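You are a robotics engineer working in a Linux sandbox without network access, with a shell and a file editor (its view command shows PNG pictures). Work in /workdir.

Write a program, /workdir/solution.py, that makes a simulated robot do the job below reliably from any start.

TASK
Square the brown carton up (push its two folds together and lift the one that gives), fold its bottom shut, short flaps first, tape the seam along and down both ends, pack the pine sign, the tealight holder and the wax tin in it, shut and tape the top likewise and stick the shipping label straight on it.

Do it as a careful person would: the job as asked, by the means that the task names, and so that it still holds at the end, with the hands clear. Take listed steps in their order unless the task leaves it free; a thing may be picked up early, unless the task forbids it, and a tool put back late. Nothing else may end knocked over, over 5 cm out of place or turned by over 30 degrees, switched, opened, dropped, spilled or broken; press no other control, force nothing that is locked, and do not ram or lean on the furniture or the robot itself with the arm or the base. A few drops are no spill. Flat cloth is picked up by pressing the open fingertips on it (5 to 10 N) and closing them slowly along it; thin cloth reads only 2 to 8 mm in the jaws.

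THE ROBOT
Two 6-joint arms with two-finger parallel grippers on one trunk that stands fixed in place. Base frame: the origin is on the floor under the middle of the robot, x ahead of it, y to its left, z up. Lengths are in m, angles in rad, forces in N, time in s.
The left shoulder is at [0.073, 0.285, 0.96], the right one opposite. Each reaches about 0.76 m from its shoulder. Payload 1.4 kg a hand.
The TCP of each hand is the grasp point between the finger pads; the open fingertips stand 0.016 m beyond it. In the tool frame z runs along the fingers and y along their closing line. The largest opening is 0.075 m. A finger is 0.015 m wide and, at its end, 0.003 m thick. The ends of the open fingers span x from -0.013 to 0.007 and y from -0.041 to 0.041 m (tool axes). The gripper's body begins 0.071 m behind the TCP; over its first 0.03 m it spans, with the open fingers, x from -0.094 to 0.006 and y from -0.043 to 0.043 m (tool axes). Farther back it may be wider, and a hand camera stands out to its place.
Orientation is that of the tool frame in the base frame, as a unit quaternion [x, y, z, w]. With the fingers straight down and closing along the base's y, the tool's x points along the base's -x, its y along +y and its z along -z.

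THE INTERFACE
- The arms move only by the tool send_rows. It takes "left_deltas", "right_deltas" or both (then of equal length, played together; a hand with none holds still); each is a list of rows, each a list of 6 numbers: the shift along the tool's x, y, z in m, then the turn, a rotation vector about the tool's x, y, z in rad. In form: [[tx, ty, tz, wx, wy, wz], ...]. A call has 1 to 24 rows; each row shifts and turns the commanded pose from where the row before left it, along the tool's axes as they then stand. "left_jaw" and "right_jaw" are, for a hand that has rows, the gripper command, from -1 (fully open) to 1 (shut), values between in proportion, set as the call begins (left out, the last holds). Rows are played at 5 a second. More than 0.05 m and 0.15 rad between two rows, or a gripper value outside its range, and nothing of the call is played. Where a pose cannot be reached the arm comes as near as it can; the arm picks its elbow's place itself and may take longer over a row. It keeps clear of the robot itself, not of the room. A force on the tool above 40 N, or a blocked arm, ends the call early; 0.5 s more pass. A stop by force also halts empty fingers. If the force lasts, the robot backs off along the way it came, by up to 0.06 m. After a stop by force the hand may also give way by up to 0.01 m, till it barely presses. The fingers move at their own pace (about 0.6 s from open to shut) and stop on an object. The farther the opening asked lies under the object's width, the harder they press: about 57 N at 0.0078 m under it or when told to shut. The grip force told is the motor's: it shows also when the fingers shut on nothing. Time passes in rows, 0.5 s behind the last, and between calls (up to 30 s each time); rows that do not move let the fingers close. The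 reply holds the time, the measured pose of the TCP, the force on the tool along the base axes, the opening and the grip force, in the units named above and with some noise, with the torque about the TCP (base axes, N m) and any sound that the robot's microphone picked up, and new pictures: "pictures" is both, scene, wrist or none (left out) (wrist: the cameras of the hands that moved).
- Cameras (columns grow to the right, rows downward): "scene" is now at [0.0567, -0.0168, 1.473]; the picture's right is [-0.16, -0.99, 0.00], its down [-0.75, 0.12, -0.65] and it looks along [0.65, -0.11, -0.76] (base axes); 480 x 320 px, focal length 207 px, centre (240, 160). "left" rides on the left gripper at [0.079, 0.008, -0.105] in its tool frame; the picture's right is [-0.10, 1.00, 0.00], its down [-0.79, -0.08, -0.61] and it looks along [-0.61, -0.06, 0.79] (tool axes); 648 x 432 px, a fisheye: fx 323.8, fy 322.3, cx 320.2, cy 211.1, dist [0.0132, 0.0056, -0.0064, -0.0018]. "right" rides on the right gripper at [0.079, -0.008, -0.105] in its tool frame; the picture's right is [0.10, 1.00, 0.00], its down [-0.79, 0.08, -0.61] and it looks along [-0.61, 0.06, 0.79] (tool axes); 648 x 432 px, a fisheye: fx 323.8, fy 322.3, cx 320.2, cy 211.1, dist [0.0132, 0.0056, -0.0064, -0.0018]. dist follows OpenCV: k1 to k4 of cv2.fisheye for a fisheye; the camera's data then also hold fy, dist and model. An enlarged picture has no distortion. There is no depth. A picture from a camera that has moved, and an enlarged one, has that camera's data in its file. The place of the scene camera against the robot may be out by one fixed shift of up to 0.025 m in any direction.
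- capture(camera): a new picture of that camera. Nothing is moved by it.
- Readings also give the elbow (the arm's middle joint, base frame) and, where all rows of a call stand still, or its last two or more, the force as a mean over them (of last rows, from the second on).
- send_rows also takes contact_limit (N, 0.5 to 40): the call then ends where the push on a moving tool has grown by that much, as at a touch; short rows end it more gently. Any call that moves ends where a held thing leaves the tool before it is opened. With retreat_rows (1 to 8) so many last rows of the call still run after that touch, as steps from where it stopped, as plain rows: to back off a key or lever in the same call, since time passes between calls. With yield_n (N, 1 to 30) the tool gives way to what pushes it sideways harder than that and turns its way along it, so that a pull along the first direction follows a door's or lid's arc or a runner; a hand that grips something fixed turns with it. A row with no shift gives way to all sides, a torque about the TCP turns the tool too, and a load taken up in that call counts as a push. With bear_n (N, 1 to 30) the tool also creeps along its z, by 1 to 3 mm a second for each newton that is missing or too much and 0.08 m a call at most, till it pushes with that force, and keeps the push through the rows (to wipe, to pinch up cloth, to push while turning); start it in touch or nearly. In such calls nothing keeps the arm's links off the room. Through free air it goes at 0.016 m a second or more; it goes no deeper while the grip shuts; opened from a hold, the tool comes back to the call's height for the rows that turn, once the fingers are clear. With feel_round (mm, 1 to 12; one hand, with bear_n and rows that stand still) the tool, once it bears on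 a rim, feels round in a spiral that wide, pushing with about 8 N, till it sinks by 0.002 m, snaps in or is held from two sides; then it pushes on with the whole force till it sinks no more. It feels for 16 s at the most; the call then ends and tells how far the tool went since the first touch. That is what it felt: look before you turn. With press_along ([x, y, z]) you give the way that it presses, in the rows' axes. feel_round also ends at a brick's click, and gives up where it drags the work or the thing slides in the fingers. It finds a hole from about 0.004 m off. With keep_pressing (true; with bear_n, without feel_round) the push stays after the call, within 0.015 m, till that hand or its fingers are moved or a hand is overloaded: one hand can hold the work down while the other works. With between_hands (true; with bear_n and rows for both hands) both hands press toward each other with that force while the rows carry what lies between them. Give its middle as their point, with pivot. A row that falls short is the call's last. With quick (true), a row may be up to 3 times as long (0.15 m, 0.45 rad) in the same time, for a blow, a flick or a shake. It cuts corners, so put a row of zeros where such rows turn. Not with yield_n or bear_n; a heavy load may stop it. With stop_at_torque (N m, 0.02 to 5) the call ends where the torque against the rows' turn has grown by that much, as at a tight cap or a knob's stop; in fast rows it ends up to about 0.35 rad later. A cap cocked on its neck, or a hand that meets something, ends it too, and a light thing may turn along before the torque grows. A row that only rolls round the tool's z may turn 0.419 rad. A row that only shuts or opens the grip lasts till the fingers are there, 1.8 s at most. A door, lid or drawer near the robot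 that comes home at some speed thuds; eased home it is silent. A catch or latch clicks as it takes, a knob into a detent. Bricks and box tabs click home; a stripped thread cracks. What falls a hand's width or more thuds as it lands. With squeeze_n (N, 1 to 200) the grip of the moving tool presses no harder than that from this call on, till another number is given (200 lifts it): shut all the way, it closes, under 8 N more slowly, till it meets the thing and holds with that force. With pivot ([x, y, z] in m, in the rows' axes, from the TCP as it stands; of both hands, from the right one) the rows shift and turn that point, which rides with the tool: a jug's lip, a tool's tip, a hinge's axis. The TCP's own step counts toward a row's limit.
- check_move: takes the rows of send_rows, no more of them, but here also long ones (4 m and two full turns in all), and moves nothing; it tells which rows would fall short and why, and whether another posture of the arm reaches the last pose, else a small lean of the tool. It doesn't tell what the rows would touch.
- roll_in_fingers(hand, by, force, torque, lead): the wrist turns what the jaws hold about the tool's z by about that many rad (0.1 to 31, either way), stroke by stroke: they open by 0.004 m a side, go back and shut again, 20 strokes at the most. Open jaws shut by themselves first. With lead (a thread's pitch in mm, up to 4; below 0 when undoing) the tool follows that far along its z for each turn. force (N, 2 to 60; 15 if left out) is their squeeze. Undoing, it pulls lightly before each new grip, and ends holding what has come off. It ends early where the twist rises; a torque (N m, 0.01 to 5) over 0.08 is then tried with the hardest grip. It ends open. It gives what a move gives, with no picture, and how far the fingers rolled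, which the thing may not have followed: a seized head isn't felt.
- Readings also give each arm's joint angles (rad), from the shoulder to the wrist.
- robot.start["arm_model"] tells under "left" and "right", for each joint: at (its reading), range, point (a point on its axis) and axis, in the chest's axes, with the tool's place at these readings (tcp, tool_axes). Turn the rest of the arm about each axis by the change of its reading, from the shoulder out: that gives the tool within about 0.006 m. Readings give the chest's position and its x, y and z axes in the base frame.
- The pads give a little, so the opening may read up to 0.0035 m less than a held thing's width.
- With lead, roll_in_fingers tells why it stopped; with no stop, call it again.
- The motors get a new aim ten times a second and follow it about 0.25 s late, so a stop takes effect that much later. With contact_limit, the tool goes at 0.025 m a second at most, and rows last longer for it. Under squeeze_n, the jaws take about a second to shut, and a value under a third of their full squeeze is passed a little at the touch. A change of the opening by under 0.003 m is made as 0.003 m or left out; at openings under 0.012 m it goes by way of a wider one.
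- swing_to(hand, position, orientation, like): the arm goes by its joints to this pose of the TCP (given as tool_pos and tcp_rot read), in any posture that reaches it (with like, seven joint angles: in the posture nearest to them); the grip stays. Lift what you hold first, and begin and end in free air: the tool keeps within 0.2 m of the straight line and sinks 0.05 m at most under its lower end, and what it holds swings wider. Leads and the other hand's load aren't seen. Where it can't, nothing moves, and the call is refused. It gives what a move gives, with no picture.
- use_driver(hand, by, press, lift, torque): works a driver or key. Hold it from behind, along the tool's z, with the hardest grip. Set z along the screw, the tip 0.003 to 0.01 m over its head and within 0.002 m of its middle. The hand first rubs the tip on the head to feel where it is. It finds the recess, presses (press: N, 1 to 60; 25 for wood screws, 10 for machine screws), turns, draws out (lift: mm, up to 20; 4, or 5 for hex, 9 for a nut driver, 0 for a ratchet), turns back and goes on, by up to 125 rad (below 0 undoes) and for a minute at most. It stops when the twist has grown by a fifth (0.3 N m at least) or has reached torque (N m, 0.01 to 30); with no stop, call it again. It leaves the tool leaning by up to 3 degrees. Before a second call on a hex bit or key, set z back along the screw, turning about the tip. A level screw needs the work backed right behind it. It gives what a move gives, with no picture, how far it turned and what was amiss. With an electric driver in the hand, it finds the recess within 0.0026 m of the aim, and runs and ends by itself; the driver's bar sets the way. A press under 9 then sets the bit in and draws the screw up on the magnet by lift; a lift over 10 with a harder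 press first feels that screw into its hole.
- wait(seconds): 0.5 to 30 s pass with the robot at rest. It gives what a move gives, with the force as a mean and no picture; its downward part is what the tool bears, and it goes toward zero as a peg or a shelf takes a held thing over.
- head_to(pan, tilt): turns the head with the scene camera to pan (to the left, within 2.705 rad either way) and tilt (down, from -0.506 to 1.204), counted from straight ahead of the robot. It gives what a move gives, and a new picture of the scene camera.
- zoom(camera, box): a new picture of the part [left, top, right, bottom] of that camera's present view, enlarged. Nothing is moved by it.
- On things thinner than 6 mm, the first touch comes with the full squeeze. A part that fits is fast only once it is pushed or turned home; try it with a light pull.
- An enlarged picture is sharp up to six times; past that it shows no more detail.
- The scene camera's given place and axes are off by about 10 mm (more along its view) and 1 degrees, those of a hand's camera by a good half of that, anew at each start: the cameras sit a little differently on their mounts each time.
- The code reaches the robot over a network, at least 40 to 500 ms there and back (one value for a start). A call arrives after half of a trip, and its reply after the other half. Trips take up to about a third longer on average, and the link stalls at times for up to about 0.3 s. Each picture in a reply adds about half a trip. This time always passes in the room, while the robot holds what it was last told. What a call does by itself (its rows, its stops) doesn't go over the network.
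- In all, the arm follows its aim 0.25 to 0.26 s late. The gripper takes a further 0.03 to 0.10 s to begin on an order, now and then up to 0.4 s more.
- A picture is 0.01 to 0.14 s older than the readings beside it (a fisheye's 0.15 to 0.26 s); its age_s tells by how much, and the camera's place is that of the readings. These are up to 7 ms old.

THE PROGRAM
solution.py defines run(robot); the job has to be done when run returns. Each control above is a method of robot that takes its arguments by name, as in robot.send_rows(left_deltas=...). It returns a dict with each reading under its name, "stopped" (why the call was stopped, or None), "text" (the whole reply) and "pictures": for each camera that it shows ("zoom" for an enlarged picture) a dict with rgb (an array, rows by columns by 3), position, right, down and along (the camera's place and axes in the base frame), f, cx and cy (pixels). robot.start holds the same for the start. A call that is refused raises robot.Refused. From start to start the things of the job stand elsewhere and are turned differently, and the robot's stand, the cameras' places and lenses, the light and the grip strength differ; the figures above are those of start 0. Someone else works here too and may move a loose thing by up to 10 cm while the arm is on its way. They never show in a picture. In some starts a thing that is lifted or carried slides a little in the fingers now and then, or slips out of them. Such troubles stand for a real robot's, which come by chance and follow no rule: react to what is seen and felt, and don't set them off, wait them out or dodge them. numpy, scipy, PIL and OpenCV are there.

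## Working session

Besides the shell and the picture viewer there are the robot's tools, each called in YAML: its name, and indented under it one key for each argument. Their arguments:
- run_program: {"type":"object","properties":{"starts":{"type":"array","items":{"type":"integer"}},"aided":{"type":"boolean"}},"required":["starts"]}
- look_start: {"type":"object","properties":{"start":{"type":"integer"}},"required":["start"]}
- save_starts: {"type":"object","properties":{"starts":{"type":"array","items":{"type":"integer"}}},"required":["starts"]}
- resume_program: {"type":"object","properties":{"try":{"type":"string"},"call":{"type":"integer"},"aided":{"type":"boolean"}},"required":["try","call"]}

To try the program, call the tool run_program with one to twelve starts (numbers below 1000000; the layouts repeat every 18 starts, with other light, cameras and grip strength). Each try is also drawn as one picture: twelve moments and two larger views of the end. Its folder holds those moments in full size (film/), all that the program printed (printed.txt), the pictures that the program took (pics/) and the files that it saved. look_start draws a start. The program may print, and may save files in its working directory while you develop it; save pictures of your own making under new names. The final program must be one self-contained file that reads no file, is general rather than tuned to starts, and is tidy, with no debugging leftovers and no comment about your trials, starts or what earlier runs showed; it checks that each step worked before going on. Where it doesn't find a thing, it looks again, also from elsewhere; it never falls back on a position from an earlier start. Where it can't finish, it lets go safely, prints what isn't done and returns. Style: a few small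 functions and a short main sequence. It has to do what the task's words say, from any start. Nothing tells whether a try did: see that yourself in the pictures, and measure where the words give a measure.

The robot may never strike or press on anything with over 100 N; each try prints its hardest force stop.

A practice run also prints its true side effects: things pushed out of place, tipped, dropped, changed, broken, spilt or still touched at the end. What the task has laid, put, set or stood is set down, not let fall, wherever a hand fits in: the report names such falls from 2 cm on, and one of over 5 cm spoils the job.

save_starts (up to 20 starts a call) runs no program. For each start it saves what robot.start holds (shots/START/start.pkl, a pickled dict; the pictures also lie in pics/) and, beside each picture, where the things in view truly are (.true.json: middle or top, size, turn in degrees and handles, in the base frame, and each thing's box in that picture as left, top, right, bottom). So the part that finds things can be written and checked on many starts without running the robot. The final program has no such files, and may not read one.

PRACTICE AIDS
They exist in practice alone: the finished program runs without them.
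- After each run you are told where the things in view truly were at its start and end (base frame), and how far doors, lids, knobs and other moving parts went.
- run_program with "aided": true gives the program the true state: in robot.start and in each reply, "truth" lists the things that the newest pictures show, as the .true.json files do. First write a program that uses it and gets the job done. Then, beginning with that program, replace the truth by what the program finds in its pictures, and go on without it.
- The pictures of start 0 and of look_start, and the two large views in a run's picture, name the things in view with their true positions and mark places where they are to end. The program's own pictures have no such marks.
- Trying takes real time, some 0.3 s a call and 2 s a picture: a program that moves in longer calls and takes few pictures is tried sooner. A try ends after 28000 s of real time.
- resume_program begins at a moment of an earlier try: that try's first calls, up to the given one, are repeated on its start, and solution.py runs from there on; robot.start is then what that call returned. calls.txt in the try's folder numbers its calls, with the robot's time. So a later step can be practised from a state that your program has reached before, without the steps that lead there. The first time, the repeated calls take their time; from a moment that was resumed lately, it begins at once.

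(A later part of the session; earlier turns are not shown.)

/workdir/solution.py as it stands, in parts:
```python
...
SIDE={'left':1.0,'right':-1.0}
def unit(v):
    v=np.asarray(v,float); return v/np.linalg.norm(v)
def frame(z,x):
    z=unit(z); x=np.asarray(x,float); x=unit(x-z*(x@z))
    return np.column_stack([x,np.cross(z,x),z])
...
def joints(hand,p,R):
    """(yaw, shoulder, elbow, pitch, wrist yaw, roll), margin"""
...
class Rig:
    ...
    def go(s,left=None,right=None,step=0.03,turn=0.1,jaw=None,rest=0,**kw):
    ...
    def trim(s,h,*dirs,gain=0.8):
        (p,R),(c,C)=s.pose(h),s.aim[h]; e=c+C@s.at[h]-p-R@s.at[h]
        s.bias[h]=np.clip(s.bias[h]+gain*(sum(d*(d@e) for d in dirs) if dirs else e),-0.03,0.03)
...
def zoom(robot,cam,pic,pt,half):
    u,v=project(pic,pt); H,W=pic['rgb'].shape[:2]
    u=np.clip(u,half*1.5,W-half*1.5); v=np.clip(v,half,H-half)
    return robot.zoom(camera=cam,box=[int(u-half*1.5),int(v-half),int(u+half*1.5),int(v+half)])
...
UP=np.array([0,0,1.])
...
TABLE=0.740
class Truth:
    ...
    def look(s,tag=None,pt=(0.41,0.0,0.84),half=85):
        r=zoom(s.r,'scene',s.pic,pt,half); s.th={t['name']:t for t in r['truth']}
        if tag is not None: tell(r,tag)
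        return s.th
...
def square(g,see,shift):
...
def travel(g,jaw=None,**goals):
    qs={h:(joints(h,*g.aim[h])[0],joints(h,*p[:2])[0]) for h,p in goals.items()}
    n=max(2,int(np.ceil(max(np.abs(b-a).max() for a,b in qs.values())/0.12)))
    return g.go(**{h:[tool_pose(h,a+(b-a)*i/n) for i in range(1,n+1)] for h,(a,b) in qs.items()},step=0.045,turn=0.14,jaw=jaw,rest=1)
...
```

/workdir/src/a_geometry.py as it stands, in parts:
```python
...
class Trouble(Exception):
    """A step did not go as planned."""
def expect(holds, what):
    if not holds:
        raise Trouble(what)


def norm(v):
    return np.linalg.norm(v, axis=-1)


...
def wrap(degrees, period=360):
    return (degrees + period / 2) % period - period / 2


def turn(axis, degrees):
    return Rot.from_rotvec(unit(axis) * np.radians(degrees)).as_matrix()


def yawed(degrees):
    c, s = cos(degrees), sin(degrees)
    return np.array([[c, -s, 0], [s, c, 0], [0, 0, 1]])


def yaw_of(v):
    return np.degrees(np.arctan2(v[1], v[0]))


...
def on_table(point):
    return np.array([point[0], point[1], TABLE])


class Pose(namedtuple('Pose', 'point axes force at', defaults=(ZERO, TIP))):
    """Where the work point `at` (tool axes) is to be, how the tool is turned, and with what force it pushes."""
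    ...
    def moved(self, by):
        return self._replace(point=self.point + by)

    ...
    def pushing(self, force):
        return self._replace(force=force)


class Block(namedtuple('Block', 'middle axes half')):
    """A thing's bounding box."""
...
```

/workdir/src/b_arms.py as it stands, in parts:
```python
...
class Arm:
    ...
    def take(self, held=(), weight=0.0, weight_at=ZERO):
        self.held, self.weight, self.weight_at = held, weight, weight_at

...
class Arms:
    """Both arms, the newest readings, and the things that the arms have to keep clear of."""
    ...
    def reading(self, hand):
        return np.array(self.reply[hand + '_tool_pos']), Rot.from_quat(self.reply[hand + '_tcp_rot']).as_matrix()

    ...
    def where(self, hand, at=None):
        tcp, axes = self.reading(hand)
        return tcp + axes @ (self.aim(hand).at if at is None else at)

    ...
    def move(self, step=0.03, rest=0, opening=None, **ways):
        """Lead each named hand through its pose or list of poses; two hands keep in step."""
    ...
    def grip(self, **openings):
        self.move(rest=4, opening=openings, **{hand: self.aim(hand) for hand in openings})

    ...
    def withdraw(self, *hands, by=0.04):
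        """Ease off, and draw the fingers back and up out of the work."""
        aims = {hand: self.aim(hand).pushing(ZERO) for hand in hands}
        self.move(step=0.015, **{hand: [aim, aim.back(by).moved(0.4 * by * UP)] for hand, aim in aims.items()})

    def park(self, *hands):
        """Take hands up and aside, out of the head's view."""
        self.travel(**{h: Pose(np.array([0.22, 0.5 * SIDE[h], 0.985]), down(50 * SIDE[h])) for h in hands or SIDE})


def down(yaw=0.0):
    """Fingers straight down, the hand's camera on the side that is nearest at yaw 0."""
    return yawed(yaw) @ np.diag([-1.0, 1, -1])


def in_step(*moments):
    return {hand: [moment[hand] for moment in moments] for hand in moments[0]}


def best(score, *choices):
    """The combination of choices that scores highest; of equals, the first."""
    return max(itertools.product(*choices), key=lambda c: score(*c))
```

```bash
cd /workdir; cat > src/c_things.py <<'E'
# ---------------------------------------------------------------- the things

LYING, BOTTOM_UP, LYING_TAPED, UPRIGHT = range(4)
NEAR, FAR, LEFT_END, RIGHT_END = range(4)
HALF_LENGTH, HALF_WIDTH, LONG_HINGE, SHORT_HINGE, FLAP = 0.105, 0.075, 0.051, 0.047, 0.075
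CARD = 0.0035


class Carton(namedtuple('Carton', 'foot yaw turns skew flaps')):
    """foot: the middle of the side it rests on. turns: how often it has been tipped away from the robot.
    skew: the angle between its walls. flaps: how far the four flaps that point up are folded in."""

    @property
    def axes(self):
        return yawed(self.yaw)

    @property
    def across(self):
        return self.axes[:, 0]

    @property
    def along(self):
        return self.axes[:, 1]

    @property
    def middle(self):
        if self.turns == LYING:
            return self.foot + HALF_WIDTH * (sin(self.skew) * UP - cos(self.skew) * self.along) + CARD * UP
        return self.foot + {BOTTOM_UP: LONG_HINGE + FLAP, LYING_TAPED: HALF_WIDTH + CARD, UPRIGHT: 0.054}[self.turns] * UP

    @property
    def top(self):
        return self.middle + 0.053 * UP

    def fold(self, skew):
        """Where the fold that gives is, with the lying carton opened to skew."""
        return self.foot - (HALF_LENGTH + 0.15 * cos(skew)) * self.along + (0.15 * sin(skew) + CARD) * UP

    def faces(self):
        """Walls and flaps, each as a corner and two sides."""
        axis, along, side = (self.axes @ turn(LEFT, 90 * self.turns)).T
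        slant = sin(self.skew) * side - cos(self.skew) * along
        end = sin(self.skew) * along + cos(self.skew) * side
        sign = -1 if self.turns == UPRIGHT else 1
        walls = [(-sign * HALF_WIDTH * slant, 2 * HALF_LENGTH * along, -sign * side, LONG_HINGE),
                 (sign * HALF_WIDTH * slant, 2 * HALF_LENGTH * along, sign * side, LONG_HINGE),
                 (HALF_LENGTH * along, 2 * HALF_WIDTH * slant, end, SHORT_HINGE),
                 (-HALF_LENGTH * along, 2 * HALF_WIDTH * slant, -end, SHORT_HINGE)]
        bottom = self.flaps if self.turns == BOTTOM_UP else [0 if self.turns == LYING else 90] * 4
        top = self.flaps if self.turns == UPRIGHT else [0] * 4
        faces = []
        for (middle, run, out, hinge), *angles in zip(walls, bottom, top):
            corner = self.middle + middle + 0.003 * out - run / 2
            faces.append((corner - hinge * axis, run, 2 * hinge * axis))
            faces += [(corner + k * hinge * axis + 0.015 * run, 0.97 * run, FLAP * (k * cos(a) * axis - sin(a) * out))
                      for k, a in zip((-1, 1), angles)]
        return np.array(faces)

    def corners(self):
        faces = self.faces()
        return np.vstack([faces[:, 0] + a * faces[:, 1] + b * faces[:, 2] for a in (0, 0.5, 1) for b in (0, 1)])

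    def block(self):
        corners = self.corners() @ self.axes
        return Block(self.axes @ (corners.max(0) + corners.min(0)) / 2, self.axes, np.ptp(corners, axis=0) / 2)


ROLLER = 0.012
ROLL = np.array([-0.1105, 0.058, 0])
GUN_BALLS = [(x, 0.0335, 0, 0.016) for x in np.linspace(-0.165, -0.282, 5)] + [(-0.025, 0.018, 0, 0.026), (-0.06, 0.03, 0, 0.028)]
GUN_BALLS = np.array(GUN_BALLS + [(*(ROLL + 0.028 * yawed(a)[0]), 0.03) for a in range(0, 360, 60)])


class Gun(namedtuple('Gun', 'roller axes')):
    """The tape gun. Its x runs from the handle to the roller, its y toward the roll's side."""

    def block(self):
        return Block(self.roller + self.axes @ [-0.1415, 0.0505, 0], self.axes, np.array([0.154, 0.063, 0.029]))


class Hold(namedtuple('Hold', 'at axes')):
    """The gun's roller and axes in the tool's axes."""

    def pose(self, gun, force=ZERO):
        return Pose(gun.roller, gun.axes @ self.axes.T, force, self.at)

    def gun(self, tcp, axes):
        return Gun(tcp + axes @ self.at, axes @ self.axes)

    def load(self):
        held = np.column_stack([self.at + GUN_BALLS[:, :3] @ self.axes.T, GUN_BALLS[:, 3]])
        return held, 4.5, self.at + self.axes @ [-0.125, 0.045, 0]


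def handle_hold(side, slant, behind):
    """A hold on the handle, with the hand's camera toward the roller (side -1) or away from it (side 1)."""
    z, y = np.array([cos(slant), 0, -sin(slant)]), side * LEFT
    axes = np.array([np.cross(y, z), y, z])
    return Hold(-axes @ ([-behind, 0.0335, 0] + 0.002 * z), axes)


GOODS = {'pine sign': (0.14, 0.05, 0.019), 'tealight holder': (0.052, 0.052, 0.04), 'wax tin': (0.056, 0.056, 0.028)}
LABEL = np.array([0.114, 0.076, 0.0])

E
cat > src/e_square.py <<'E'
# ---------------------------------------------------------------- squaring up


def aimed(box, ahead=0, aside=0, spin=0):
    """Fingers down, then pointed ahead and to the left by so many degrees."""
    return box.axes @ turn(AHEAD, aside) @ turn(LEFT, -ahead) @ down(spin)


def approach(arms, look, poses, **how):
    """Bring hands to their poses before a thing, and follow it if it has been moved meanwhile."""
    thing = look()
    for _ in range(4):
        goals = poses(thing)
        arms.travel(**goals, **how)
        thing = look()
        if all(norm(pose.point - goals[hand].point) < 0.012 for hand, pose in poses(thing).items()):
            return thing
    raise Trouble('it does not stay in its place')


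def board_gaps(arms, box):
    corners = box.corners() * [1, 1, 0] + (TABLE + 0.007) * UP
    return [arms.things[name].gap(corners).min() for name in ('black board', 'red board', 'leaflet')]


def lay_out(arms, eyes):
    """Drag the flat carton to where there is room beside both folds."""
    box = eyes.carton()

    def merit(x, y):
        place = box._replace(foot=on_table([x, y]), yaw=0)
        return min(*board_gaps(arms, place), 0.03) - 0.05 * abs(y - 0.05) - 0.1 * abs(x - 0.4)

    nearest = eyes.table_edge + 0.145
    goal = box._replace(foot=on_table(best(merit, nearest + np.arange(0, 0.1, 0.02), np.arange(-0.1, 0.2, 0.005))), yaw=0)

    def hands(box, height=0.0, force=0.0):
        return {hand: Pose(box.foot + s * box.along + (0.008 + height) * UP, aimed(box, 15, -15 * SIDE[hand]), -force * UP)
                for hand, s in (('left', 0.05), ('right', -0.2))}

    for _ in range(4):
        if norm(box.foot - goal.foot) < 0.025 and abs(box.yaw) < 5 and min(board_gaps(arms, box)) > min(board_gaps(arms, goal)) - 0.008:
            return
        box = approach(arms, eyes.carton, lambda box: hands(box, 0.035), opening=0)
        arms.move(step=0.012, rest=1, **in_step(hands(box), hands(box, 0, 8), hands(goal, 0, 8)))
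        for _ in range(2):
            for hand in SIDE:
                arms.trim(hand, AHEAD, LEFT)
            arms.move(rest=1, **hands(goal, 0, 8))
        arms.move(step=0.015, **in_step(hands(goal, 0, 2), hands(goal, 0.05)))
        box = eyes.carton()


def loosen(arms, eyes):
    """Start the stiff folds: pin the lower layer by its edge, and push the fold that gives up toward the pin."""
    def pin(box, ahead, height):
        return Pose(box.foot + 0.035 * box.along + (ahead - 0.1255) * box.across + height * UP, aimed(box, 14, -5, -90))

    def finger(box, skew, out=0.0, height=0.0):
        under = 0.006 * (sin(skew) * box.along + cos(skew) * UP)
        return Pose(box.fold(skew) - 0.035 * box.across - under - out * box.along + height * UP, aimed(box, 0, 30))

    box = approach(arms, eyes.carton, lambda box: dict(left=pin(box, -0.014, 0.03), right=finger(box, 0, 0.014, 0.035)), opening=0)
    arms.move(step=0.005, rest=1, left=pin(box, -0.014, -0.008), right=finger(box, 0, 0.014, -0.005))
    floor = {hand: arms.where(hand)[2] - TABLE for hand in SIDE}
    ledge = floor['left'] + CARD
    arms.move(step=0.004, rest=1, left=[pin(box, ahead, ledge + 0.0035) for ahead in (-0.014, 0.01, 0.01)])
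    arms.move(step=0.003, rest=2, left=[pin(box, 0.01, ledge - 0.005), pin(box, 0.01, ledge).pushing(-15 * UP)])
    box, held = eyes.carton(), arms.aim('left')._replace(point=arms.where('left'))

    def push(skew, force):
        pose = finger(box, skew, 0, floor['right'])
        way = unit(held.point - pose.point)
        return dict(left=held.pushing(-15 * UP - 0.5 * force * way * [1, 1, 0]), right=pose.pushing(force * way))

    arms.move(step=0.004, right=finger(box, 0, -0.004, floor['right']))
    arms.move(step=0.006, rest=8, **in_step(push(4, 4), push(12, 9), push(22, 10), push(32, 10)))
    arms.move(step=0.01, **in_step(push(22, 5), push(10, 2)))
    arms.move(step=0.015, left=[held, held.moved([-0.02, 0, 0.06])], right=[finger(box, 0, 0.014, z) for z in (0.025, 0.05)])
    expect(eyes.carton().skew > 5, 'the folds did not start')


def push_folds(arms, eyes):
    """Push the two folds together and lift the one that gives, till the carton leans the other way."""
    def hands(box, ahead, skew=None, force=0.0, lean=0.0, shift=0.0, up=-0.002, out=0.0, height=0.0):
        skew, bite = box.skew if skew is None else skew, 0.15 * sin(min(box.skew, 8))
        box = box._replace(foot=box.foot - 0.14 * shift * box.along - 0.012 * box.across)
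        fixed = box.foot + HALF_LENGTH * box.along
        way = unit(box.fold(skew) - fixed)
        left = fixed + (0.003 + out - max(up, 0) * cos(skew) / max(sin(skew), 0.5)) * box.along + (up + height) * UP
        right = box.fold(skew) - (0.009 + out) * box.along + (height - bite) * UP
        return dict(left=Pose(left, aimed(box, ahead, -lean), force * way * [1, 1, 0]),
                    right=Pose(right, aimed(box, ahead, np.interp(skew, [10, 70], [10, 0])), -force * way))

    stages = [(10, 9, 0, 0), (30, 8, 0, 0), (45, 7, 0, 0), (60, 6, 3, 0), (62, 5, 5, 0.1, 0.008), (65, 5, 10, 0.7, 0.008),
              (78, 4, 25, 1, 0.008), (90, 4, 35, 1, 0.008), (100, 4, 42, 1, 0.008), (110, 4, 50, 1, 0.008), (122, 4, 55, 1, 0.008)]
    box = eyes.carton()
    ahead, = best(lambda ahead: min(0.025, *(joints(h, w)[1].min() / 6 for h, w in in_step(*(hands(box, ahead, *s) for s in stages)).items())),
                  (0, 8, 16, 24))
    box = approach(arms, eyes.carton, lambda box: hands(box, ahead, out=0.012, height=0.035), opening=0)
    arms.move(step=0.005, rest=1, **in_step(hands(box, ahead, out=0.012), hands(box, ahead, out=-0.005)))
    stages = [hands(box, ahead, *stage) for stage in stages if stage[0] > box.skew]
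    arms.move(step=0.008, rest=3, **in_step(*stages))
    back = [hands(box, ahead, skew, 0, 45, 1, 0.008) for skew in (105, 90, 75, 60)]
    arms.move(step=0.012, **in_step(*back, hands(box, ahead, 60, 0, 45, 1, 0.008, 0.03, 0.05)))
    eyes.foresee(foot=box.foot - 0.14 * box.along, skew=70)


def press_over(arms, eyes):
    """Lean the carton over as far as its folds go, from where it springs back to square."""
    def finger(box, skew, height=0.0, force=0.0):
        moment = 0.55 * np.clip((skew - box.skew) / 48, 0, 1)
        push = (moment / 0.15 + force * cos(skew)) / sin(skew) * box.along - force * UP
        return Pose(box.fold(skew) + 0.025 * box.along + (CARD + height) * UP, aimed(box, 8, 5), push if force else ZERO)

    arms.park('left')
    box = approach(arms, eyes.carton, lambda box: dict(right=finger(box, box.skew, 0.03)), opening=0)
    arms.move(step=0.005, rest=1, right=finger(box, box.skew, -0.006))
    height = (arms.where('right') - finger(box, box.skew).point)[2]
    arms.move(step=0.007, rest=3, right=[finger(box, skew, height, 5) for skew in np.linspace(box.skew, 139, 7)])
    arms.move(step=0.01, right=[finger(box, skew, height, 5) for skew in (125, 110, 100)] + [finger(box, 90, height), finger(box, 90, 0.05)])
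    eyes.foresee(skew=90)


def square_up(arms, eyes):
    for _ in range(8):
        box = eyes.carton()
        if abs(box.skew - 90) < 4:
            return
        if box.skew < 55:
            lay_out(arms, eyes) if box.skew < 15 else None
            loosen(arms, eyes) if box.skew < 5 else None
            push_folds(arms, eyes)
        else:
            press_over(arms, eyes)
    raise Trouble('the carton is not square')


E
cat > src/f_turn.py <<'E'
# ---------------------------------------------------------------- moving and tipping the carton


def leaning(hand, box, tilt, toward, spin=0):
    """Fingers at the hand's end of the carton: tilted from level toward ahead (0) or down (90), and spun about their length."""
    inward, lean = -SIDE[hand] * box.along, cos(toward) * box.across - sin(toward) * UP
    return frame(cos(tilt) * inward + sin(tilt) * lean, lean) @ yawed(spin)


def on_end(hand, box, point, style, out=0.0, force=0.0):
    """Fingertips on the end wall, across from a point in the carton's middle plane."""
    axes, outward = leaning(hand, box, *style), SIDE[hand] * box.along
    edge = np.array([np.interp(outward @ axes[:, 0], [-0.1, 0.1], [0.005, -0.011]), 0, 0.015])
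    return Pose(point + (HALF_LENGTH + CARD + out) * outward, axes, -force * outward + min(force, 0.4) * UP, edge)


def slide(arms, eyes, foot, yaw):
    """Take the carton between the fingertips and slide it to a place."""
    def hand_at(hand, box, style, out=0.0, force=0.0, height=0.0):
        rise = {BOTTOM_UP: -0.015, UPRIGHT: 0.015}.get(box.turns, 0)
        return on_end(hand, box, box.middle + (rise + height) * UP, style, out, force)

    def hands(box, *how):
        return {hand: hand_at(hand, box, styles[hand], *how) for hand in SIDE}

    for _ in range(4):
        box = eyes.carton()
        if norm(box.foot - foot) < 0.012 and abs(box.yaw - yaw) < 4:
            return
        goal = box._replace(foot=foot, yaw=yaw)
        styles = {hand: best(lambda *style: min(0.03, arms.room(['carton'], **{hand: [hand_at(hand, b, style, 0.02) for b in (box, goal)]})),
                             (42, 50), (70, 50, 85, 35), (0, 180)) for hand in SIDE}
        box = approach(arms, eyes.carton, lambda box: hands(box, 0.03, 0, 0.01), opening=0)
        arms.move(step=0.008, **in_step(hands(box, -0.002), hands(box, 0, 4)))
        way = [box._replace(foot=box.foot + k * (foot - box.foot), yaw=box.yaw + k * (yaw - box.yaw)) for k in (0.33, 0.67, 1)]
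        arms.move(step=0.015, rest=1, **in_step(*(hands(b, 0, 4) for b in way)))
        arms.move(step=0.01, **in_step(hands(goal), hands(goal, 0.035, 0, 0.015)))
        eyes.foresee(foot=foot, yaw=yaw)
    raise Trouble('the carton does not stay where it is slid to')


TIP_GRIPS = {LYING: (0, 0, 0.04), BOTTOM_UP: (-0.04, 0, 0), LYING_TAPED: (-0.024, 0, 0.04)}


def tip(arms, eyes, foot):
    """Lift the carton by its ends and give it a quarter turn: the open right hand turns it, the left is the pivot."""
    def hand_at(hand, box, style, angle, lift=0.0, out=0.0, force=0.0):
        after = box._replace(turns=box.turns + 1, foot=foot, yaw=0)
        k, rolled = angle / 90, turn(LEFT, angle)
        now = box._replace(foot=box.foot + k * (foot - box.foot), yaw=(1 - k) * box.yaw)
        height = (after.middle[2] - TABLE) * sin(angle) + (box.middle[2] - TABLE) * cos(angle) + lift
        style = (style[0], style[1] + angle, style[2]) if hand == 'right' else style
        return on_end(hand, now, now.foot + height * UP + now.axes @ rolled @ TIP_GRIPS[box.turns], style, out, force)

    def hands(box, *how):
        return {hand: hand_at(hand, box, styles[hand], *how) for hand in SIDE}

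    def room(hand, box, style):
        way = [hand_at(hand, box, style, *how) for how in ((0, 0, 0.025), (0, 0), (45, 0.02), (90, 0), (90, 0, 0.025))]
        return min(0.02, arms.room(['carton'], opening, **{hand: way}))

    box, opening = eyes.carton(), {'left': 0, 'right': 0.056}
    styles = dict(left=best(lambda *s: room('left', box, s), (16, 20), (30, 45, 15, 60, 80), (0, 180, 90, -90)),
                  right=best(lambda *s: room('right', box, s), (18, 22), (30, 20, 10, 0, 40, 50), (180, 0)))
    box = approach(arms, eyes.carton, lambda box: hands(box, 0, 0.01, 0.03), opening=opening)
    arms.move(step=0.008, rest=1, **hands(box, 0, 0, 0.012))
    for hand in SIDE:
        arms.trim(hand, box.across, UP)
    arms.move(step=0.006, rest=1, **in_step(hands(box, 0, 0, -0.004), hands(box, 0, 0, 0, 12)))
    arms.move(step=0.012, **in_step(*(hands(box, angle, 0.022, 0, 12) for angle in range(0, 91, 15))))
    arms.move(step=0.005, rest=1, **hands(box, 90, -0.004, 0, 12))
    arms.move(step=0.008, **in_step(hands(box, 90), hands(box, 90, 0.005, 0.03)))
    eyes.foresee(foot=foot, yaw=0, turns=box.turns + 1, flaps=(0, 0, 0, 0))


def turn_to(arms, eyes, turns):
    for _ in range(6):
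        if eyes.carton().turns == turns:
            return
        slide(arms, eyes, eyes.site, 0)
        tip(arms, eyes, eyes.site)
    raise Trouble('the carton does not turn over')


def choose_site(arms, box):
    """Where the carton is to stand: in easy reach, clear of the leaflet, and with room for the right hand."""
    def merit(x, y):
        black, red, leaflet = np.min([board_gaps(arms, Carton(on_table([x, y]), yaw, UPRIGHT, 90, [0] * 4)) for yaw in (0, TAPING_YAW)], 0)
        return min(black, 0.02) + 2 * min(leaflet, 0.03) + 0.1 * min(red, 0.15) - 0.2 * abs(y - 0.03) - 0.1 * abs(x - 0.38)

    nearest = max(0.32, box.corners()[:, 0].min() + 0.085)
    return on_table(best(merit, nearest + np.arange(0, 0.07, 0.01), np.arange(-0.08, 0.12, 0.01)))


E
cat > src/g_flaps.py <<'E'
# ---------------------------------------------------------------- the flaps

TAPING_YAW = -27


def on_flap(box, flap, angle, reach, out=0.0):
    """A point on a flap's outer face with the flap folded in by angle, the way to its free edge, and its normal."""
    inward = (box.across, -box.across, -box.along, box.along)[flap]
    hinge = (LONG_HINGE * UP - HALF_WIDTH * inward) if flap in (NEAR, FAR) else (SHORT_HINGE * UP - HALF_LENGTH * inward)
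    edgeward, normal = cos(angle) * UP + sin(angle) * inward, sin(angle) * UP - cos(angle) * inward
    return box.middle + hinge - CARD / 2 * inward + reach * edgeward + (0.002 + out) * normal, edgeward, normal


def fold_short_flaps(arms, eyes):
    """Bend both short flaps right down into the carton, so that they stay down when let go."""
    def finger(hand, box, angle, force=0.0, out=0.0):
        point, _, normal = on_flap(box, LEFT_END if hand == 'left' else RIGHT_END, angle, np.interp(angle, [90, 150], [0.055, 0.045]), out)
        axes = leaning(hand, box, np.interp(angle, [0, 90, 135, 150, 180], [40, 50, 58, 64, 89]), np.interp(angle, [0, 120], [70, 82]))
        return Pose(point + 0.005 * box.across, axes, -force * normal, np.array([np.interp(angle, [0, 90], [0, 0.005]), 0, 0.016]))

    def hands(box, *how):
        return {hand: finger(hand, box, *how) for hand in SIDE}

    for _ in range(3):
        box = eyes.carton()
        if min(box.flaps[LEFT_END], box.flaps[RIGHT_END]) > 88:
            return
        start = max(0, min(box.flaps[LEFT_END], box.flaps[RIGHT_END], 70) - 10)
        box = approach(arms, eyes.carton, lambda box: hands(box, start, 0, 0.03), opening=0)
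        arms.move(step=0.01, **in_step(*(hands(box, a, min(3, a / 15)) for a in np.linspace(start, 150, 11))))
        for hand in SIDE:
            arms.move(step=0.01, rest=2, **{hand: [finger(hand, box, a, 4) for a in (165, 178)]})
            arms.move(step=0.012, **{hand: [finger(hand, box, a, 3) for a in (165, 150)]})
        arms.move(step=0.015, **in_step(*(hands(box, a) for a in (135, 120, 105, 90, 75)), hands(box, 45, 0, 0.035)))
        eyes.foresee(flaps=(0, 0, 97, 97))
    raise Trouble('the short flaps do not stay down')


def on_seam(hand, box, along, across, force=0.0, height=0.0, toward=90):
    point = box.top + along * box.along + across * box.across + height * UP
    return Pose(point, leaning(hand, box, 45, toward), -force * UP, np.array([0.003, 0, 0.016]))


def fold_long_flaps(arms, eyes):
    """Fold the near flap while the right hand steadies the carton by the far one, then that; the right hand keeps both shut."""
    def finger(hand, box, angle, force=0.0, out=0.0, reach=0.062, height=0.0):
        point, _, normal = on_flap(box, NEAR if hand == 'left' else FAR, angle, reach, out + 0.004 * cos(angle) ** 2)
        along, toward = (np.interp(angle, [30, 75], [0, 0.02]), 45 + angle / 4) if hand == 'left' else (-0.04, 85)
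        return Pose(point + along * box.along + height * UP, leaning(hand, box, 42, toward), -force * normal, np.array([0, 0, 0.016]))

    def pinch(box, angle, force=ZERO):
        point = on_flap(box, FAR, angle, 0.058, -0.002)[0] - 0.045 * box.along
        return Pose(point, turn(box.along, -angle) @ leaning('right', box, 42, 90), force, ZERO)

    def fold(hand, flap, stages):
        for angle, force in stages:
            steady = dict(right=pinch(box, 25, -4 * UP - force * cos(angle) * box.across)) if hand == 'left' else {}
            arms.move(step=0.008, rest=1, **{hand: finger(hand, box, angle, force)}, **steady)
            arms.trim(hand, on_flap(box, flap, angle, 0)[1])

    box = approach(arms, eyes.carton, lambda box: dict(left=finger('left', box, 0, 0, 0.025, height=0.04), right=pinch(box, box.flaps[FAR]).back(0.055)),
                   opening={'left': 0, 'right': 0.05})
    arms.move(step=0.012, rest=1, left=finger('left', box, 0, 0, 0.02), right=pinch(box, box.flaps[FAR]))
    arms.grip(right=0)
    expect(0.0005 < arms.gap('right') < 0.008, 'the far flap is not between the fingers')
    arms.move(step=0.008, right=[pinch(box, angle, -5 * UP) for angle in (15, 30, 45)])
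    arms.move(step=0.008, rest=1, left=finger('left', box, 0), right=pinch(box, 25, -4 * UP))
    arms.trim('left', UP, box.along)
    fold('left', NEAR, ((15, 5), (30, 8), (45, 7), (60, 6), (75, 5), (90, 8)))
    arms.move(step=0.01, right=[pinch(box, 55, -2 * UP), pinch(box, 40)])
    arms.move(rest=2, opening=0.045, right=pinch(box, 35))
    arms.move(step=0.015, right=pinch(box, 30).back(0.06))
    arms.move(step=0.015, opening=0, right=[finger('right', box, 25, 0, 0.02, 0.085), finger('right', box, 25, 0, 0.012)])
    fold('right', FAR, ((45, 2), (60, 3), (75, 4), (90, 8)))
    arms.move(step=0.008, rest=1, left=on_seam('left', box, 0.025, -0.018, 10, toward=68), right=on_seam('right', box, -0.04, 0.012, 10))
    arms.move(step=0.008, rest=2, opening=0.04, right=on_seam('right', box, -0.06, 0, 12))
    arms.move(step=0.008, right=on_seam('right', box, -0.075, 0, 16))
    arms.withdraw('left', by=0.08)
    eyes.foresee(flaps=(90, 90, 90, 90))
    expect(min(eyes.carton().flaps[:2]) > 80, 'the long flaps are not shut')


E
cat > src/h_tape.py <<'E'
# ---------------------------------------------------------------- the tape gun

CARRY_HOLD = handle_hold(1, 75, 0.215)
WORK_HOLD = handle_hold(-1, 75, 0.195)


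def pick_gun(arms, eyes, hold):
    arms.arm['left'].take()
    gun = approach(arms, eyes.gun, lambda gun: dict(left=hold.pose(gun).back(0.07)), opening=0.06)
    arms.move(step=0.015, rest=1, left=hold.pose(gun))
    arms.grip(left=0)
    expect(0.012 < arms.gap('left') < 0.035, 'the handle is not between the fingers')
    arms.arm['left'].take(*hold.load())
    arms.things.pop('gun')
    arms.move(step=0.012, left=hold.pose(gun).moved(0.03 * UP))
    return gun


def put_gun(arms, eyes, hold, gun):
    arms.move(step=0.02, rest=1, left=hold.pose(gun).moved(0.025 * UP))
    arms.trim('left', AHEAD, LEFT)
    arms.move(step=0.006, rest=1, left=hold.pose(gun).moved(-0.004 * UP))
    arms.arm['left'].take()
    arms.move(left=hold.pose(gun))
    arms.grip(left=0.06)
    arms.move(step=0.02, left=hold.pose(gun).back(0.08))
    eyes.foresee_gun(gun)


def shift_gun(arms, eyes, goal):
    """Turn the lying gun round on its board; the handle's far end leads the roller past the feeder."""
    gun = pick_gun(arms, eyes, CARRY_HOLD)
    way = []
    for k in (0.25, 0.5, 0.75):
        axes = yawed((1 - k) * yaw_of(gun.axes[:, 0]) + k * yaw_of(goal.axes[:, 0]))
        roll = (1 - k) * (gun.roller + gun.axes @ ROLL) + k * (goal.roller + goal.axes @ ROLL) - 0.12 * k * (1 - k) * AHEAD
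        way.append(CARRY_HOLD.pose(Gun(roll - axes @ ROLL + 0.03 * UP, axes)))
    arms.move(step=0.02, left=way)
    put_gun(arms, eyes, CARRY_HOLD, goal)


def gun_stand(arms, home):
    """Where the gun waits between jobs: across the free end of its board, so that both holds reach it."""
    board = arms.things['black board']

    def lying(yaw, aside):
        roll = board.middle + board.axes @ [-0.085, aside, 0]
        return Gun(np.array([*roll[:2], home.roller[2]]) - yawed(yaw) @ ROLL, yawed(yaw))

    def room(*place):
        poses = [hold.pose(lying(*place)).back(by) for hold in (CARRY_HOLD, WORK_HOLD) for by in (0, 0.07)]
        return min(0.025, joints('left', poses)[1].min() / 6)

    return lying(*best(room, (-80, -90, -70, -100, -60, -110), (0.06, 0.03, 0.0)))


def roller_at(box, hold, along, height, lean, push=0.0, press=0.0):
    """The gun upright in the seam's plane, its handle leaning toward the left end."""
    nose, way = -cos(lean) * UP - sin(lean) * box.along, cos(lean) * box.along - sin(lean) * UP
    gun = Gun(box.top + along * box.along + height * UP, np.column_stack([nose, -way, np.cross(way, nose)]))
    return hold.pose(gun, push * box.along - press * UP)


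def sight_gun(arms, eyes, hold):
    """Measure how the gun really sits in the hand."""
    tcp, axes = arms.reading('left')
    gun = eyes.held_gun(hold.gun(tcp, axes))
    hold = Hold(axes.T @ (gun.roller - tcp), axes.T @ gun.axes)
    arms.arm['left'].take(*hold.load())
    return hold


def tack(arms, box, hold):
    """A short strip across the middle of the seam keeps the flaps shut while the right hand makes way."""
    arms.move(step=0.012, rest=2, left=roller_at(box, hold, 0, 0.028, 25))
    arms.trim('left')
    arms.move(step=0.005, rest=1, left=[roller_at(box, hold, 0, 0.008, 25), roller_at(box, hold, 0, ROLLER, 25, 0, 6)])
    arms.move(step=0.01, rest=1, left=roller_at(box, hold, 0.06, ROLLER, 25, 0, 6))
    arms.move(step=0.012, left=[roller_at(box, hold, s, z, 25) for s, z in ((0.06, ROLLER), (0.06, 0.08), (0.08, 0.12))])


def steady(box, force=0.0, height=0.0):
    """The right fingertips on the far flap, the hand leaning out of the gun's way."""
    outward = box.axes @ [sin(40), -cos(40), 0]
    axes = frame(-sin(55) * outward - cos(55) * UP, UP)
    return Pose(box.top - 0.04 * box.along + 0.055 * box.across + height * UP, axes, -force * UP, np.array([-0.011, 0, 0.015]))


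def run_strip(arms, box, hold):
    """One strip up the right end, along the seam and down the left end, cut off on the blade."""
    end, tail = HALF_LENGTH + CARD, 0.058

    def at(*how):
        return roller_at(box, hold, *how)

    arms.move(step=0.025, rest=1, left=[at(-0.145, 0.05, 8), at(-0.145, -tail, 6)])
    arms.trim('left')
    arms.move(step=0.005, rest=2, left=[at(-end - ROLLER, -tail, 6), at(-end - ROLLER, -tail, 6, 3)])
    arms.move(step=0.007, left=[at(-end - ROLLER * cos(a), ROLLER * sin(a), 8 + a / 8, 3 * cos(a), 5 * sin(a)) for a in (0, 30, 60, 90)])
    for along, lean in ((-0.04, 30), (0.03, 40), (0.09, 50)):
        arms.move(step=0.01, left=at(along, ROLLER, lean, 0, 6))
        arms.trim('left', box.across)
    arms.trim('left', box.along)
    arms.move(step=0.005, left=[at(end + ROLLER * sin(a), ROLLER * cos(a), 50 + a / 7, 2 * cos(a), 4 * cos(a) + 2 * sin(a)) for a in (0, 30, 60, 90)])
    arms.move(step=0.006, rest=1, left=[at(end + ROLLER, -0.015, 63, 0, 2), at(end + ROLLER, -0.03, 63, -3, 2)])
    arms.trim('left', UP, box.across)
    arms.move(step=0.006, rest=1, left=at(end + ROLLER, -tail, 63, -3, 2))
    arms.move(step=0.008, left=at(end + ROLLER, -tail, 28, -3))
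    arms.move(step=0.012, left=[at(0.16, -0.03, 25), at(0.17, 0.06, 20)])


def tape_seam(arms, eyes, stand):
    pick_gun(arms, eyes, WORK_HOLD)
    arms.move(left=arms.aim('left').moved(0.08 * UP))
    box = eyes.carton()
    arms.travel(left=roller_at(box, WORK_HOLD, 0.03, 0.05, 25))
    hold = sight_gun(arms, eyes, WORK_HOLD)
    tack(arms, box, hold)
    arms.withdraw('right')
    box = eyes.carton()
    expect(min(box.flaps[:2]) > 80, 'the tack does not hold')
    arms.travel(right=steady(box, 0, 0.03), opening=0)
    arms.move(step=0.008, rest=1, right=[steady(box), steady(box, 14)])
    arms.move(rest=2, left=roller_at(box, hold, -0.06, 0.05, 15))
    hold = sight_gun(arms, eyes, hold)
    run_strip(arms, box, hold)
    arms.withdraw('right')
    arms.travel(left=hold.pose(stand).moved(0.08 * UP))
    put_gun(arms, eyes, hold, stand)


E
cat > dev/aid.py <<'E'
# ======== development only: truth-backed eyes, logging ========
import pickle, os
np.set_printoptions(precision=3, suppress=True, linewidth=160)
def carton_fit(th):
    def model(x):
        K=Rot.from_rotvec(x[3:6]).as_matrix(); H,L,W=K.T; a=x[6]; d=-np.cos(a)*L+np.sin(a)*W; n=np.sin(a)*L+np.cos(a)*W; o=x[:3]
        side={'front':(o-0.075*d-0.00175*W,L,0.051),'back':(o+0.075*d+0.00175*W,-L,0.051),'left':(o+0.105*L+0.00175*n,d,0.047),'right':(o-0.105*L-0.00175*n,-d,0.047)}
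        r=[]
        for k,(p,ax,h) in side.items():
            t=th.get('brown carton %s wall'%k)
            if t: r+=[*(p-t['centre']),*(0.1*(H+t['axis'])),0.1*(a-np.radians(180-t['now'] if k=='back' else t['now']))]
            for e,sg in (('bottom',1),('top',-1)):
                t=th.get('brown carton %s %s flap'%(k,e))
                if t: r+=[*(p-sg*h*H-t['pivot']),*(0.1*(sg*ax-t['axis']))]
        return r+[1e-5*(a-np.pi/2)]*7
    top=None
    for b in (0,1.57,-1.57,3.0):
        s=least_squares(model,[0.4,0,0.82,0,b,0,1.4])
        if top is None or s.cost<top.cost: top=s
        if top.cost<2e-5: break
    x=top.x
    return x[:3],Rot.from_rotvec(x[3:6]).as_matrix(),np.degrees(x[6])
def true_carton(th,old):
    o,K,a=carton_fit(th); yaw=yaw_of(K[:,1])-90; H=yawed(yaw).T@K[:,0]
    pitch=np.degrees(np.arctan2(-H[2],H[0])); turns=int(round(pitch/90))%4
    foot=on_table(o+(0.075*cos(a)*K[:,1] if turns==0 else 0))
    names={1:('front bottom','back bottom','left bottom','right bottom'),3:('back top','front top','left top','right top')}.get(turns)
    flaps=tuple(th.get('brown carton %s flap'%n,{'now':old.flaps[i]})['now'] for i,n in enumerate(names)) if names else (0,0,0,0)
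    box=Carton(foot,yaw,turns,a,flaps)
    return box,(wrap(pitch,90),np.degrees(np.arcsin(K[2,1])),o[2]-box.middle[2])
def true_gun(t,G0):
    c=np.array(t['centre']); d=np.array(t['handles'][0])-c
    def f(w):
        G=Rot.from_rotvec(w).as_matrix()@G0; n=G[:,0]
        return [*((G@[-0.0935,-0.017,0]-d)/0.0005),(np.degrees(np.arccos(np.clip(G[2,2],-1,1)))-t['tilt'])/0.3,*(0.02*w),wrap(yaw_of(n)-t['yaw'])/0.5]
    G=yawed(t['yaw']) if t['tilt']<3 else Rot.from_rotvec(least_squares(f,np.zeros(3)).x).as_matrix()@G0
    return Gun(c+G@[0.1415,-0.0505,0],G)
def true_block(t):
    lo,hi=t['foot_top_z']; return Block(np.array([*t['centre'][:2],(lo+hi)/2]),yawed(t['yaw']),np.array([*t['size'][:2],hi-lo])/2)
def leaflet_block(foot,yaw):
    axes=yawed(yaw)@turn(LEFT,15); return Block(foot+axes@[0.005,0,0.137],axes,np.array([0.005,0.21,0.137]))
class TrueEyes:
    def __init__(s,robot,arms):
        s.robot,s.arms=robot,arms; s.data=[]; s.box=Carton(on_table([0.4,0.03]),0,0,2,(0,0,0,0)); s.lying_gun=None; s.said=None
    def head(s):
        r=s.robot.head_to(pan=0,tilt=1.0); s.pic=r['pictures']['scene']; s.keep('all',s.pic,r); return {t['name']:t for t in r['truth']}
    def keep(s,tag,pic,r,**more):
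        pic=dict(pic); pic['rgb']=cv2.imencode('.png',pic['rgb'])[1]
        with open('data.pkl','ab') as f:
            pickle.dump(dict(tag=tag,pic=pic,truth=r['truth'],time=s.arms.reply['time'],pose={h:s.arms.reading(h) for h in SIDE},gap={h:s.arms.gap(h) for h in SIDE},
                held={h:np.array(s.arms.arm[h].held) for h in SIDE},**more),f)
    def snap(s,tag,pt,size,**more):
        p=s.pic; d=np.array(pt)-p['position']; z=d@p['along']; half=min(150,size*p['f']/z)
        u=np.clip(p['cx']+p['f']*(d@p['right'])/z,half*1.5,480-half*1.5); v=np.clip(p['cy']+p['f']*(d@p['down'])/z,half,320-half)
        r=s.robot.zoom(camera='scene',box=[int(u-half*1.5),int(v-half),int(u+half*1.5),int(v+half)])
        s.keep(tag,r['pictures']['zoom'],r,**more); return {t['name']:t for t in r['truth']}
    def survey(s):
        th=s.head(); T=s.arms.things
        th.update(s.snap('left',[0.45,0.33,0.78],0.22)); th.update(s.snap('right',[0.42,-0.42,0.76],0.2)); th.update(s.snap('middle',[0.47,-0.03,0.78],0.28))
        b=true_block(th['black work board']); T['black board']=Block(b.middle,b.axes@yawed(90),b.half[[1,0,2]])
        T['red board']=true_block(th['red work board']); T['feeder']=true_block(th['label feeder'])
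        t=th.get('carton leaflet')
        if t: T['leaflet']=leaflet_block(on_table(t['centre'])-0.0965*yawed(t['yaw']+90)[:,0],t['yaw']+90)
        else: print('no leaflet in truth'); T['leaflet']=leaflet_block(on_table([max(0.45,s.carton().foot[0]+0.15),0]),0)
        for n in GOODS: T[n]=true_block(th[n])
        s.lying_gun=true_gun(th['red tape gun'],np.eye(3)); T['gun']=s.lying_gun.block()
        s.box=true_carton(th,s.box)[0]; s.table_edge=s.carton().corners()[:,0].min()-0.015
    def foresee(s,**k): s.box=s.box._replace(**k); s.arms.things['carton']=s.box.block()
    def foresee_gun(s,gun): s.lying_gun=gun; s.arms.things['gun']=gun.block()
    def carton(s):
        b=s.box.block(); guess=tuple(s.box)
        s.box,off=true_carton(s.snap('carton',b.middle,0.19,guess=guess),s.box); s.foresee(); b=s.box
        text='BOX %d (%.3f %.3f) y%.0f a%.0f %s%s'%(b.turns,*b.foot[:2],b.yaw,b.skew,np.round(b.flaps).astype(int) if b.turns%2 else '',' OFF %.0f %.0f %.3f'%off if max(abs(off[0]),abs(off[1]),abs(off[2])*500)>2.5 else '')
        if text!=s.said: log(s.arms,text)
        s.said=text; return s.box
    def gun(s):
        t=s.snap('gun',s.lying_gun.block().middle,0.17,guess=tuple(s.lying_gun)).get('red tape gun')
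        if t: s.foresee_gun(true_gun(t,s.lying_gun.axes))
        else: print('gun not in truth')
        return s.lying_gun
    def held_gun(s,guess):
        t=s.snap('held',guess.roller+guess.axes@[-0.08,0.03,0],0.13,guess=tuple(guess)).get('red tape gun')
        gun=true_gun(t,guess.axes); log(s.arms,'held gun off %s %s'%(np.round(1000*(gun.roller-guess.roller)),np.degrees(Rot.from_matrix(gun.axes@guess.axes.T).as_rotvec()).round()))
        return gun
def log(arms,text): print('%4.0f #%d %s'%(arms.reply['time'],CALLS[0],text))
CALLS=[0]
class Counted:
    def __init__(s,r): s._r=r; s.start=r.start; s.Refused=r.Refused
    def __getattr__(s,n):
        def call(**k):
            CALLS[0]+=1; r=getattr(s._r,n)(**k)
            extra=[l for l in r.get('text','').split('\n') if l and not l.startswith(('time','left','right','chest','head','stops so far','stopped in','picture','zoom','truth'))]
            if extra and n=='send_rows': print('     #%d'%CALLS[0],' | '.join(extra)[:110])
            return r
        return call
def traced(name):
    f=globals()[name]
    def g(arms,*a,**k):
        log(arms,'> '+name); return f(arms,*a,**k)
    g.__name__=name; globals()[name]=g
for n in 'lay_out loosen push_folds press_over slide tip fold_short_flaps fold_long_flaps shift_gun tape_seam tack run_strip'.split(): traced(n)
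_row=Arm.row
def row(s,aim):
    q,m=joints(s.name,[aim])
    if m[0]<-0.03 and CALLS[0]!=getattr(s,'warned',None): s.warned=CALLS[0]; print('     #%d REACH'%CALLS[0],s.name,aim.point,q[0].round(1),m.round(2))
    return _row(s,aim)
Arm.row=row
E
cat > dev/m1.py <<'E'
def show_tips(arms,eyes):
    box=eyes.box
    for k,(dy,z,tilt,toward) in enumerate(((0.0,0.05,32,45),(0.09,0.17,20,40),(-0.08,0.1,25,45))):
        for hand in SIDE:
            p=np.array([np.clip(box.foot[0]-0.03,0.33,0.44),box.foot[1]-0.075+SIDE[hand]*dy,TABLE+z]); b=box._replace(yaw=0)
            st=best(lambda *s:min(0.03,arms.room(**{hand:[Pose(p,leaning(hand,b,*s))]})),(tilt,tilt+8,tilt+16),(toward,toward+15,toward+30),(180,))
            arms.travel(**{hand:Pose(p,leaning(hand,b,*st))},opening=0); arms.move(rest=1,**{hand:arms.aim(hand)})
            eyes.snap('tip',p,0.08,hand=hand); arms.park(hand)
def run(robot):
    robot=Counted(robot); arms=Arms(robot); eyes=TrueEyes(robot,arms)
    arms.park(); eyes.survey(); eyes.site=choose_site(arms,eyes.box); home=eyes.gun(); stand=gun_stand(arms,home)
    print('site',eyes.site[:2],'stand',stand.roller[:2],round(yaw_of(stand.axes[:,0])))
    show_tips(arms,eyes)
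    robot.head_to(pan=2.5,tilt=-0.4)
E
cat > dev/b.sh <<'E'
cd /workdir; cat src/[a-c]*.py $(ls src/d_*.py 2>/dev/null) src/[e-y]*.py dev/aid.py dev/$1.py > solution.py; python3 -m py_compile solution.py
E
sh dev/b.sh m1
```

```text
(no output)
```

run_program:
  starts: [0]
  aided: true

```text
start 0: the program crashed; ended at 7 s after 7 calls; force stops 0; side effects: none; picture: runs/065_start0/film.png
truly, at the start (base frame, m): pine sign middle [0.582, -0.487, 0.764], turned -94.0 degrees; brown carton inside top [0.386, -0.092, 0.818], turned -93.0 degrees; tealight holder middle [0.458, -0.525, 0.775], turned -100.0 degrees; wax tin middle [0.468, -0.427, 0.769], turned -96.0 degrees; shipping label middle [0.628, 0.351, 0.83], turned -87.0 degrees; brown carton left bottom flap middle [0.347, -0.06, 0.748], turned to 0.0 degrees (shut 90.0, open 0.0); brown carton front bottom flap middle [0.341, -0.09, 0.742], turned to 0.0 degrees (shut 90.0, open 0.0); brown carton left wall middle [0.432, -0.064, 0.748], turned to 2.0 degrees (shut 90.0, open 0.0); brown carton back bottom flap middle [0.334, -0.239, 0.751], turned to 0.0 degrees (shut 90.0, open 0.0); brown carton left top flap middle [0.516, -0.068, 0.748], turned to 0.0 degrees (shut 90.0, open 0.0); brown carton right bottom flap middle [0.337, -0.27, 0.744], turned to -0.0 degrees (shut 90.0, open 0.0); brown carton front top flap middle [0.519, -0.098, 0.742], turned to 0.0 degrees (shut 90.0, open 0.0); brown carton back wall middle [0.423, -0.244, 0.751], turned to 178.0 degrees (shut 90.0, open 0.0); red work board middle [0.513, -0.48, 0.747], turned -96.0 degrees; brown carton back top flap middle [0.512, -0.248, 0.751], turned to 0.0 degrees (shut 90.0, open 0.0); red tape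 gun middle [0.562, 0.208, 0.784], turned 3.0 degrees
truly, at the end (base frame, m): pine sign middle [0.582, -0.487, 0.764], turned -94.0 degrees; brown carton inside top [0.386, -0.092, 0.818], turned -93.0 degrees; tealight holder middle [0.458, -0.525, 0.775], turned -100.0 degrees; wax tin middle [0.468, -0.427, 0.769], turned -96.0 degrees; shipping label middle [0.628, 0.351, 0.83], turned -87.0 degrees; brown carton right bottom flap middle [0.337, -0.27, 0.744], turned to -0.0 degrees (shut 90.0, open 0.0); brown carton back bottom flap middle [0.334, -0.239, 0.751], turned to 0.0 degrees (shut 90.0, open 0.0); red work board middle [0.513, -0.48, 0.747], turned -96.0 degrees; brown carton right wall middle [0.421, -0.274, 0.744], turned to 2.0 degrees (shut 90.0, open 0.0); brown carton back wall middle [0.423, -0.244, 0.751], turned to 178.0 degrees (shut 90.0, open 0.0)
truly, parts that move: brown carton left bottom flap turns from 90 (shut) to 0 (open) degrees: 0 at the start, 0 to 0 on the way, 0 at the end; brown carton front bottom flap turns from 90 (shut) to 0 (open) degrees: 0 at the start, 0 to 0 on the way, 0 at the end; brown carton left wall turns from 90 (shut) to 0 (open) degrees: 2 at the start, 2 to 2 on the way, 2 at the end; brown carton back bottom flap turns from 90 (shut) to 0 (open) degrees: 0 at the start, 0 to 0 on the way, 0 at the end; brown carton left top flap turns from 90 (shut) to 0 (open) degrees: 0 at the start, 0 to 0 on the way, 0 at the end; brown carton right bottom flap turns from 90 (shut) to 0 (open) degrees: -0 at the start, -0 to -0 on the way, -0 at the end; brown carton front top flap turns from 90 (shut) to 0 (open) degrees: 0 at the start, 0 to 0 on the way, 0 at the end; brown carton back wall turns from 90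 (shut) to 0 (open) degrees: 178 at the start, 178 to 178 on the way, 178 at the end
Traceback (most recent call last):
  File "solution.py", line 1031, in run
    arms.park(); eyes.survey(); eyes.site=choose_site(arms,eyes.box); home=eyes.gun(); stand=gun_stand(arms,home)
                 ~~~~~~~~~~~^^
  File "solution.py", line 973, in survey
    b=true_block(th['black work board']); T['black board']=Block(b.middle,b.axes@yawed(90),b.half[[1,0,2]])
                 ~~^^^^^^^^^^^^^^^^^^^^
KeyError: 'black work board'
```

```bash
cd /workdir; python3 - <<'E'
s=open('dev/aid.py').read()
s=s.replace("""        b=true_block(th['black work board']); T['black board']=Block(b.middle,b.axes@yawed(90),b.half[[1,0,2]])
        T['red board']=true_block(th['red work board']); T['feeder']=true_block(th['label feeder'])
""","""        t=th['shipping label']; Y=yawed(t['yaw']+90); p=on_table(t['centre'])
        T['black board']=Block(p+Y@[-0.065,-0.072,0.0075],Y,np.array([0.165,0.14,0.0075])); T['feeder']=Block(p+Y@[0.018,0,0.0525],Y,np.array([0.069,0.06,0.0375]))
        if 'black work board' in th and norm(true_block(th['black work board']).middle-T['black board'].middle)>0.003: print('board differs',th['black work board'],T['black board'])
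        if 'red work board' in th: T['red board']=true_block(th['red work board'])
        else: print('no red board'); T['red board']=Block(on_table(np.mean([th[n]['centre'] for n in GOODS],0))+0.0075*UP,yawed(th['pine sign']['yaw']),np.array([0.1,0.13,0.0075]))
""")
s+='''
def run(robot):
    import traceback
    robot=Counted(robot); arms=Arms(robot)
    try: main(arms,EYES(robot,arms))
    except Trouble as e: log(arms,'TROUBLE %s'%e)
    except Exception: print(traceback.format_exc()[-700:])
    robot.head_to(pan=2.5,tilt=-0.4)
EYES=TrueEyes
'''
open('dev/aid.py','w').write(s)
s=open('dev/m1.py').read()
s=s.replace("""def run(robot):
    robot=Counted(robot); arms=Arms(robot); eyes=TrueEyes(robot,arms)
""","def main(arms,eyes):\n").replace("    robot.head_to(pan=2.5,tilt=-0.4)\n","    pickle.dump((arms.things,eyes.box,eyes.site,home,stand),open('things.pkl','wb')) if 0 else 0\n")
open('dev/m1.py','w').write(s)
E
sh dev/b.sh m1
```

```text
(no output)
```

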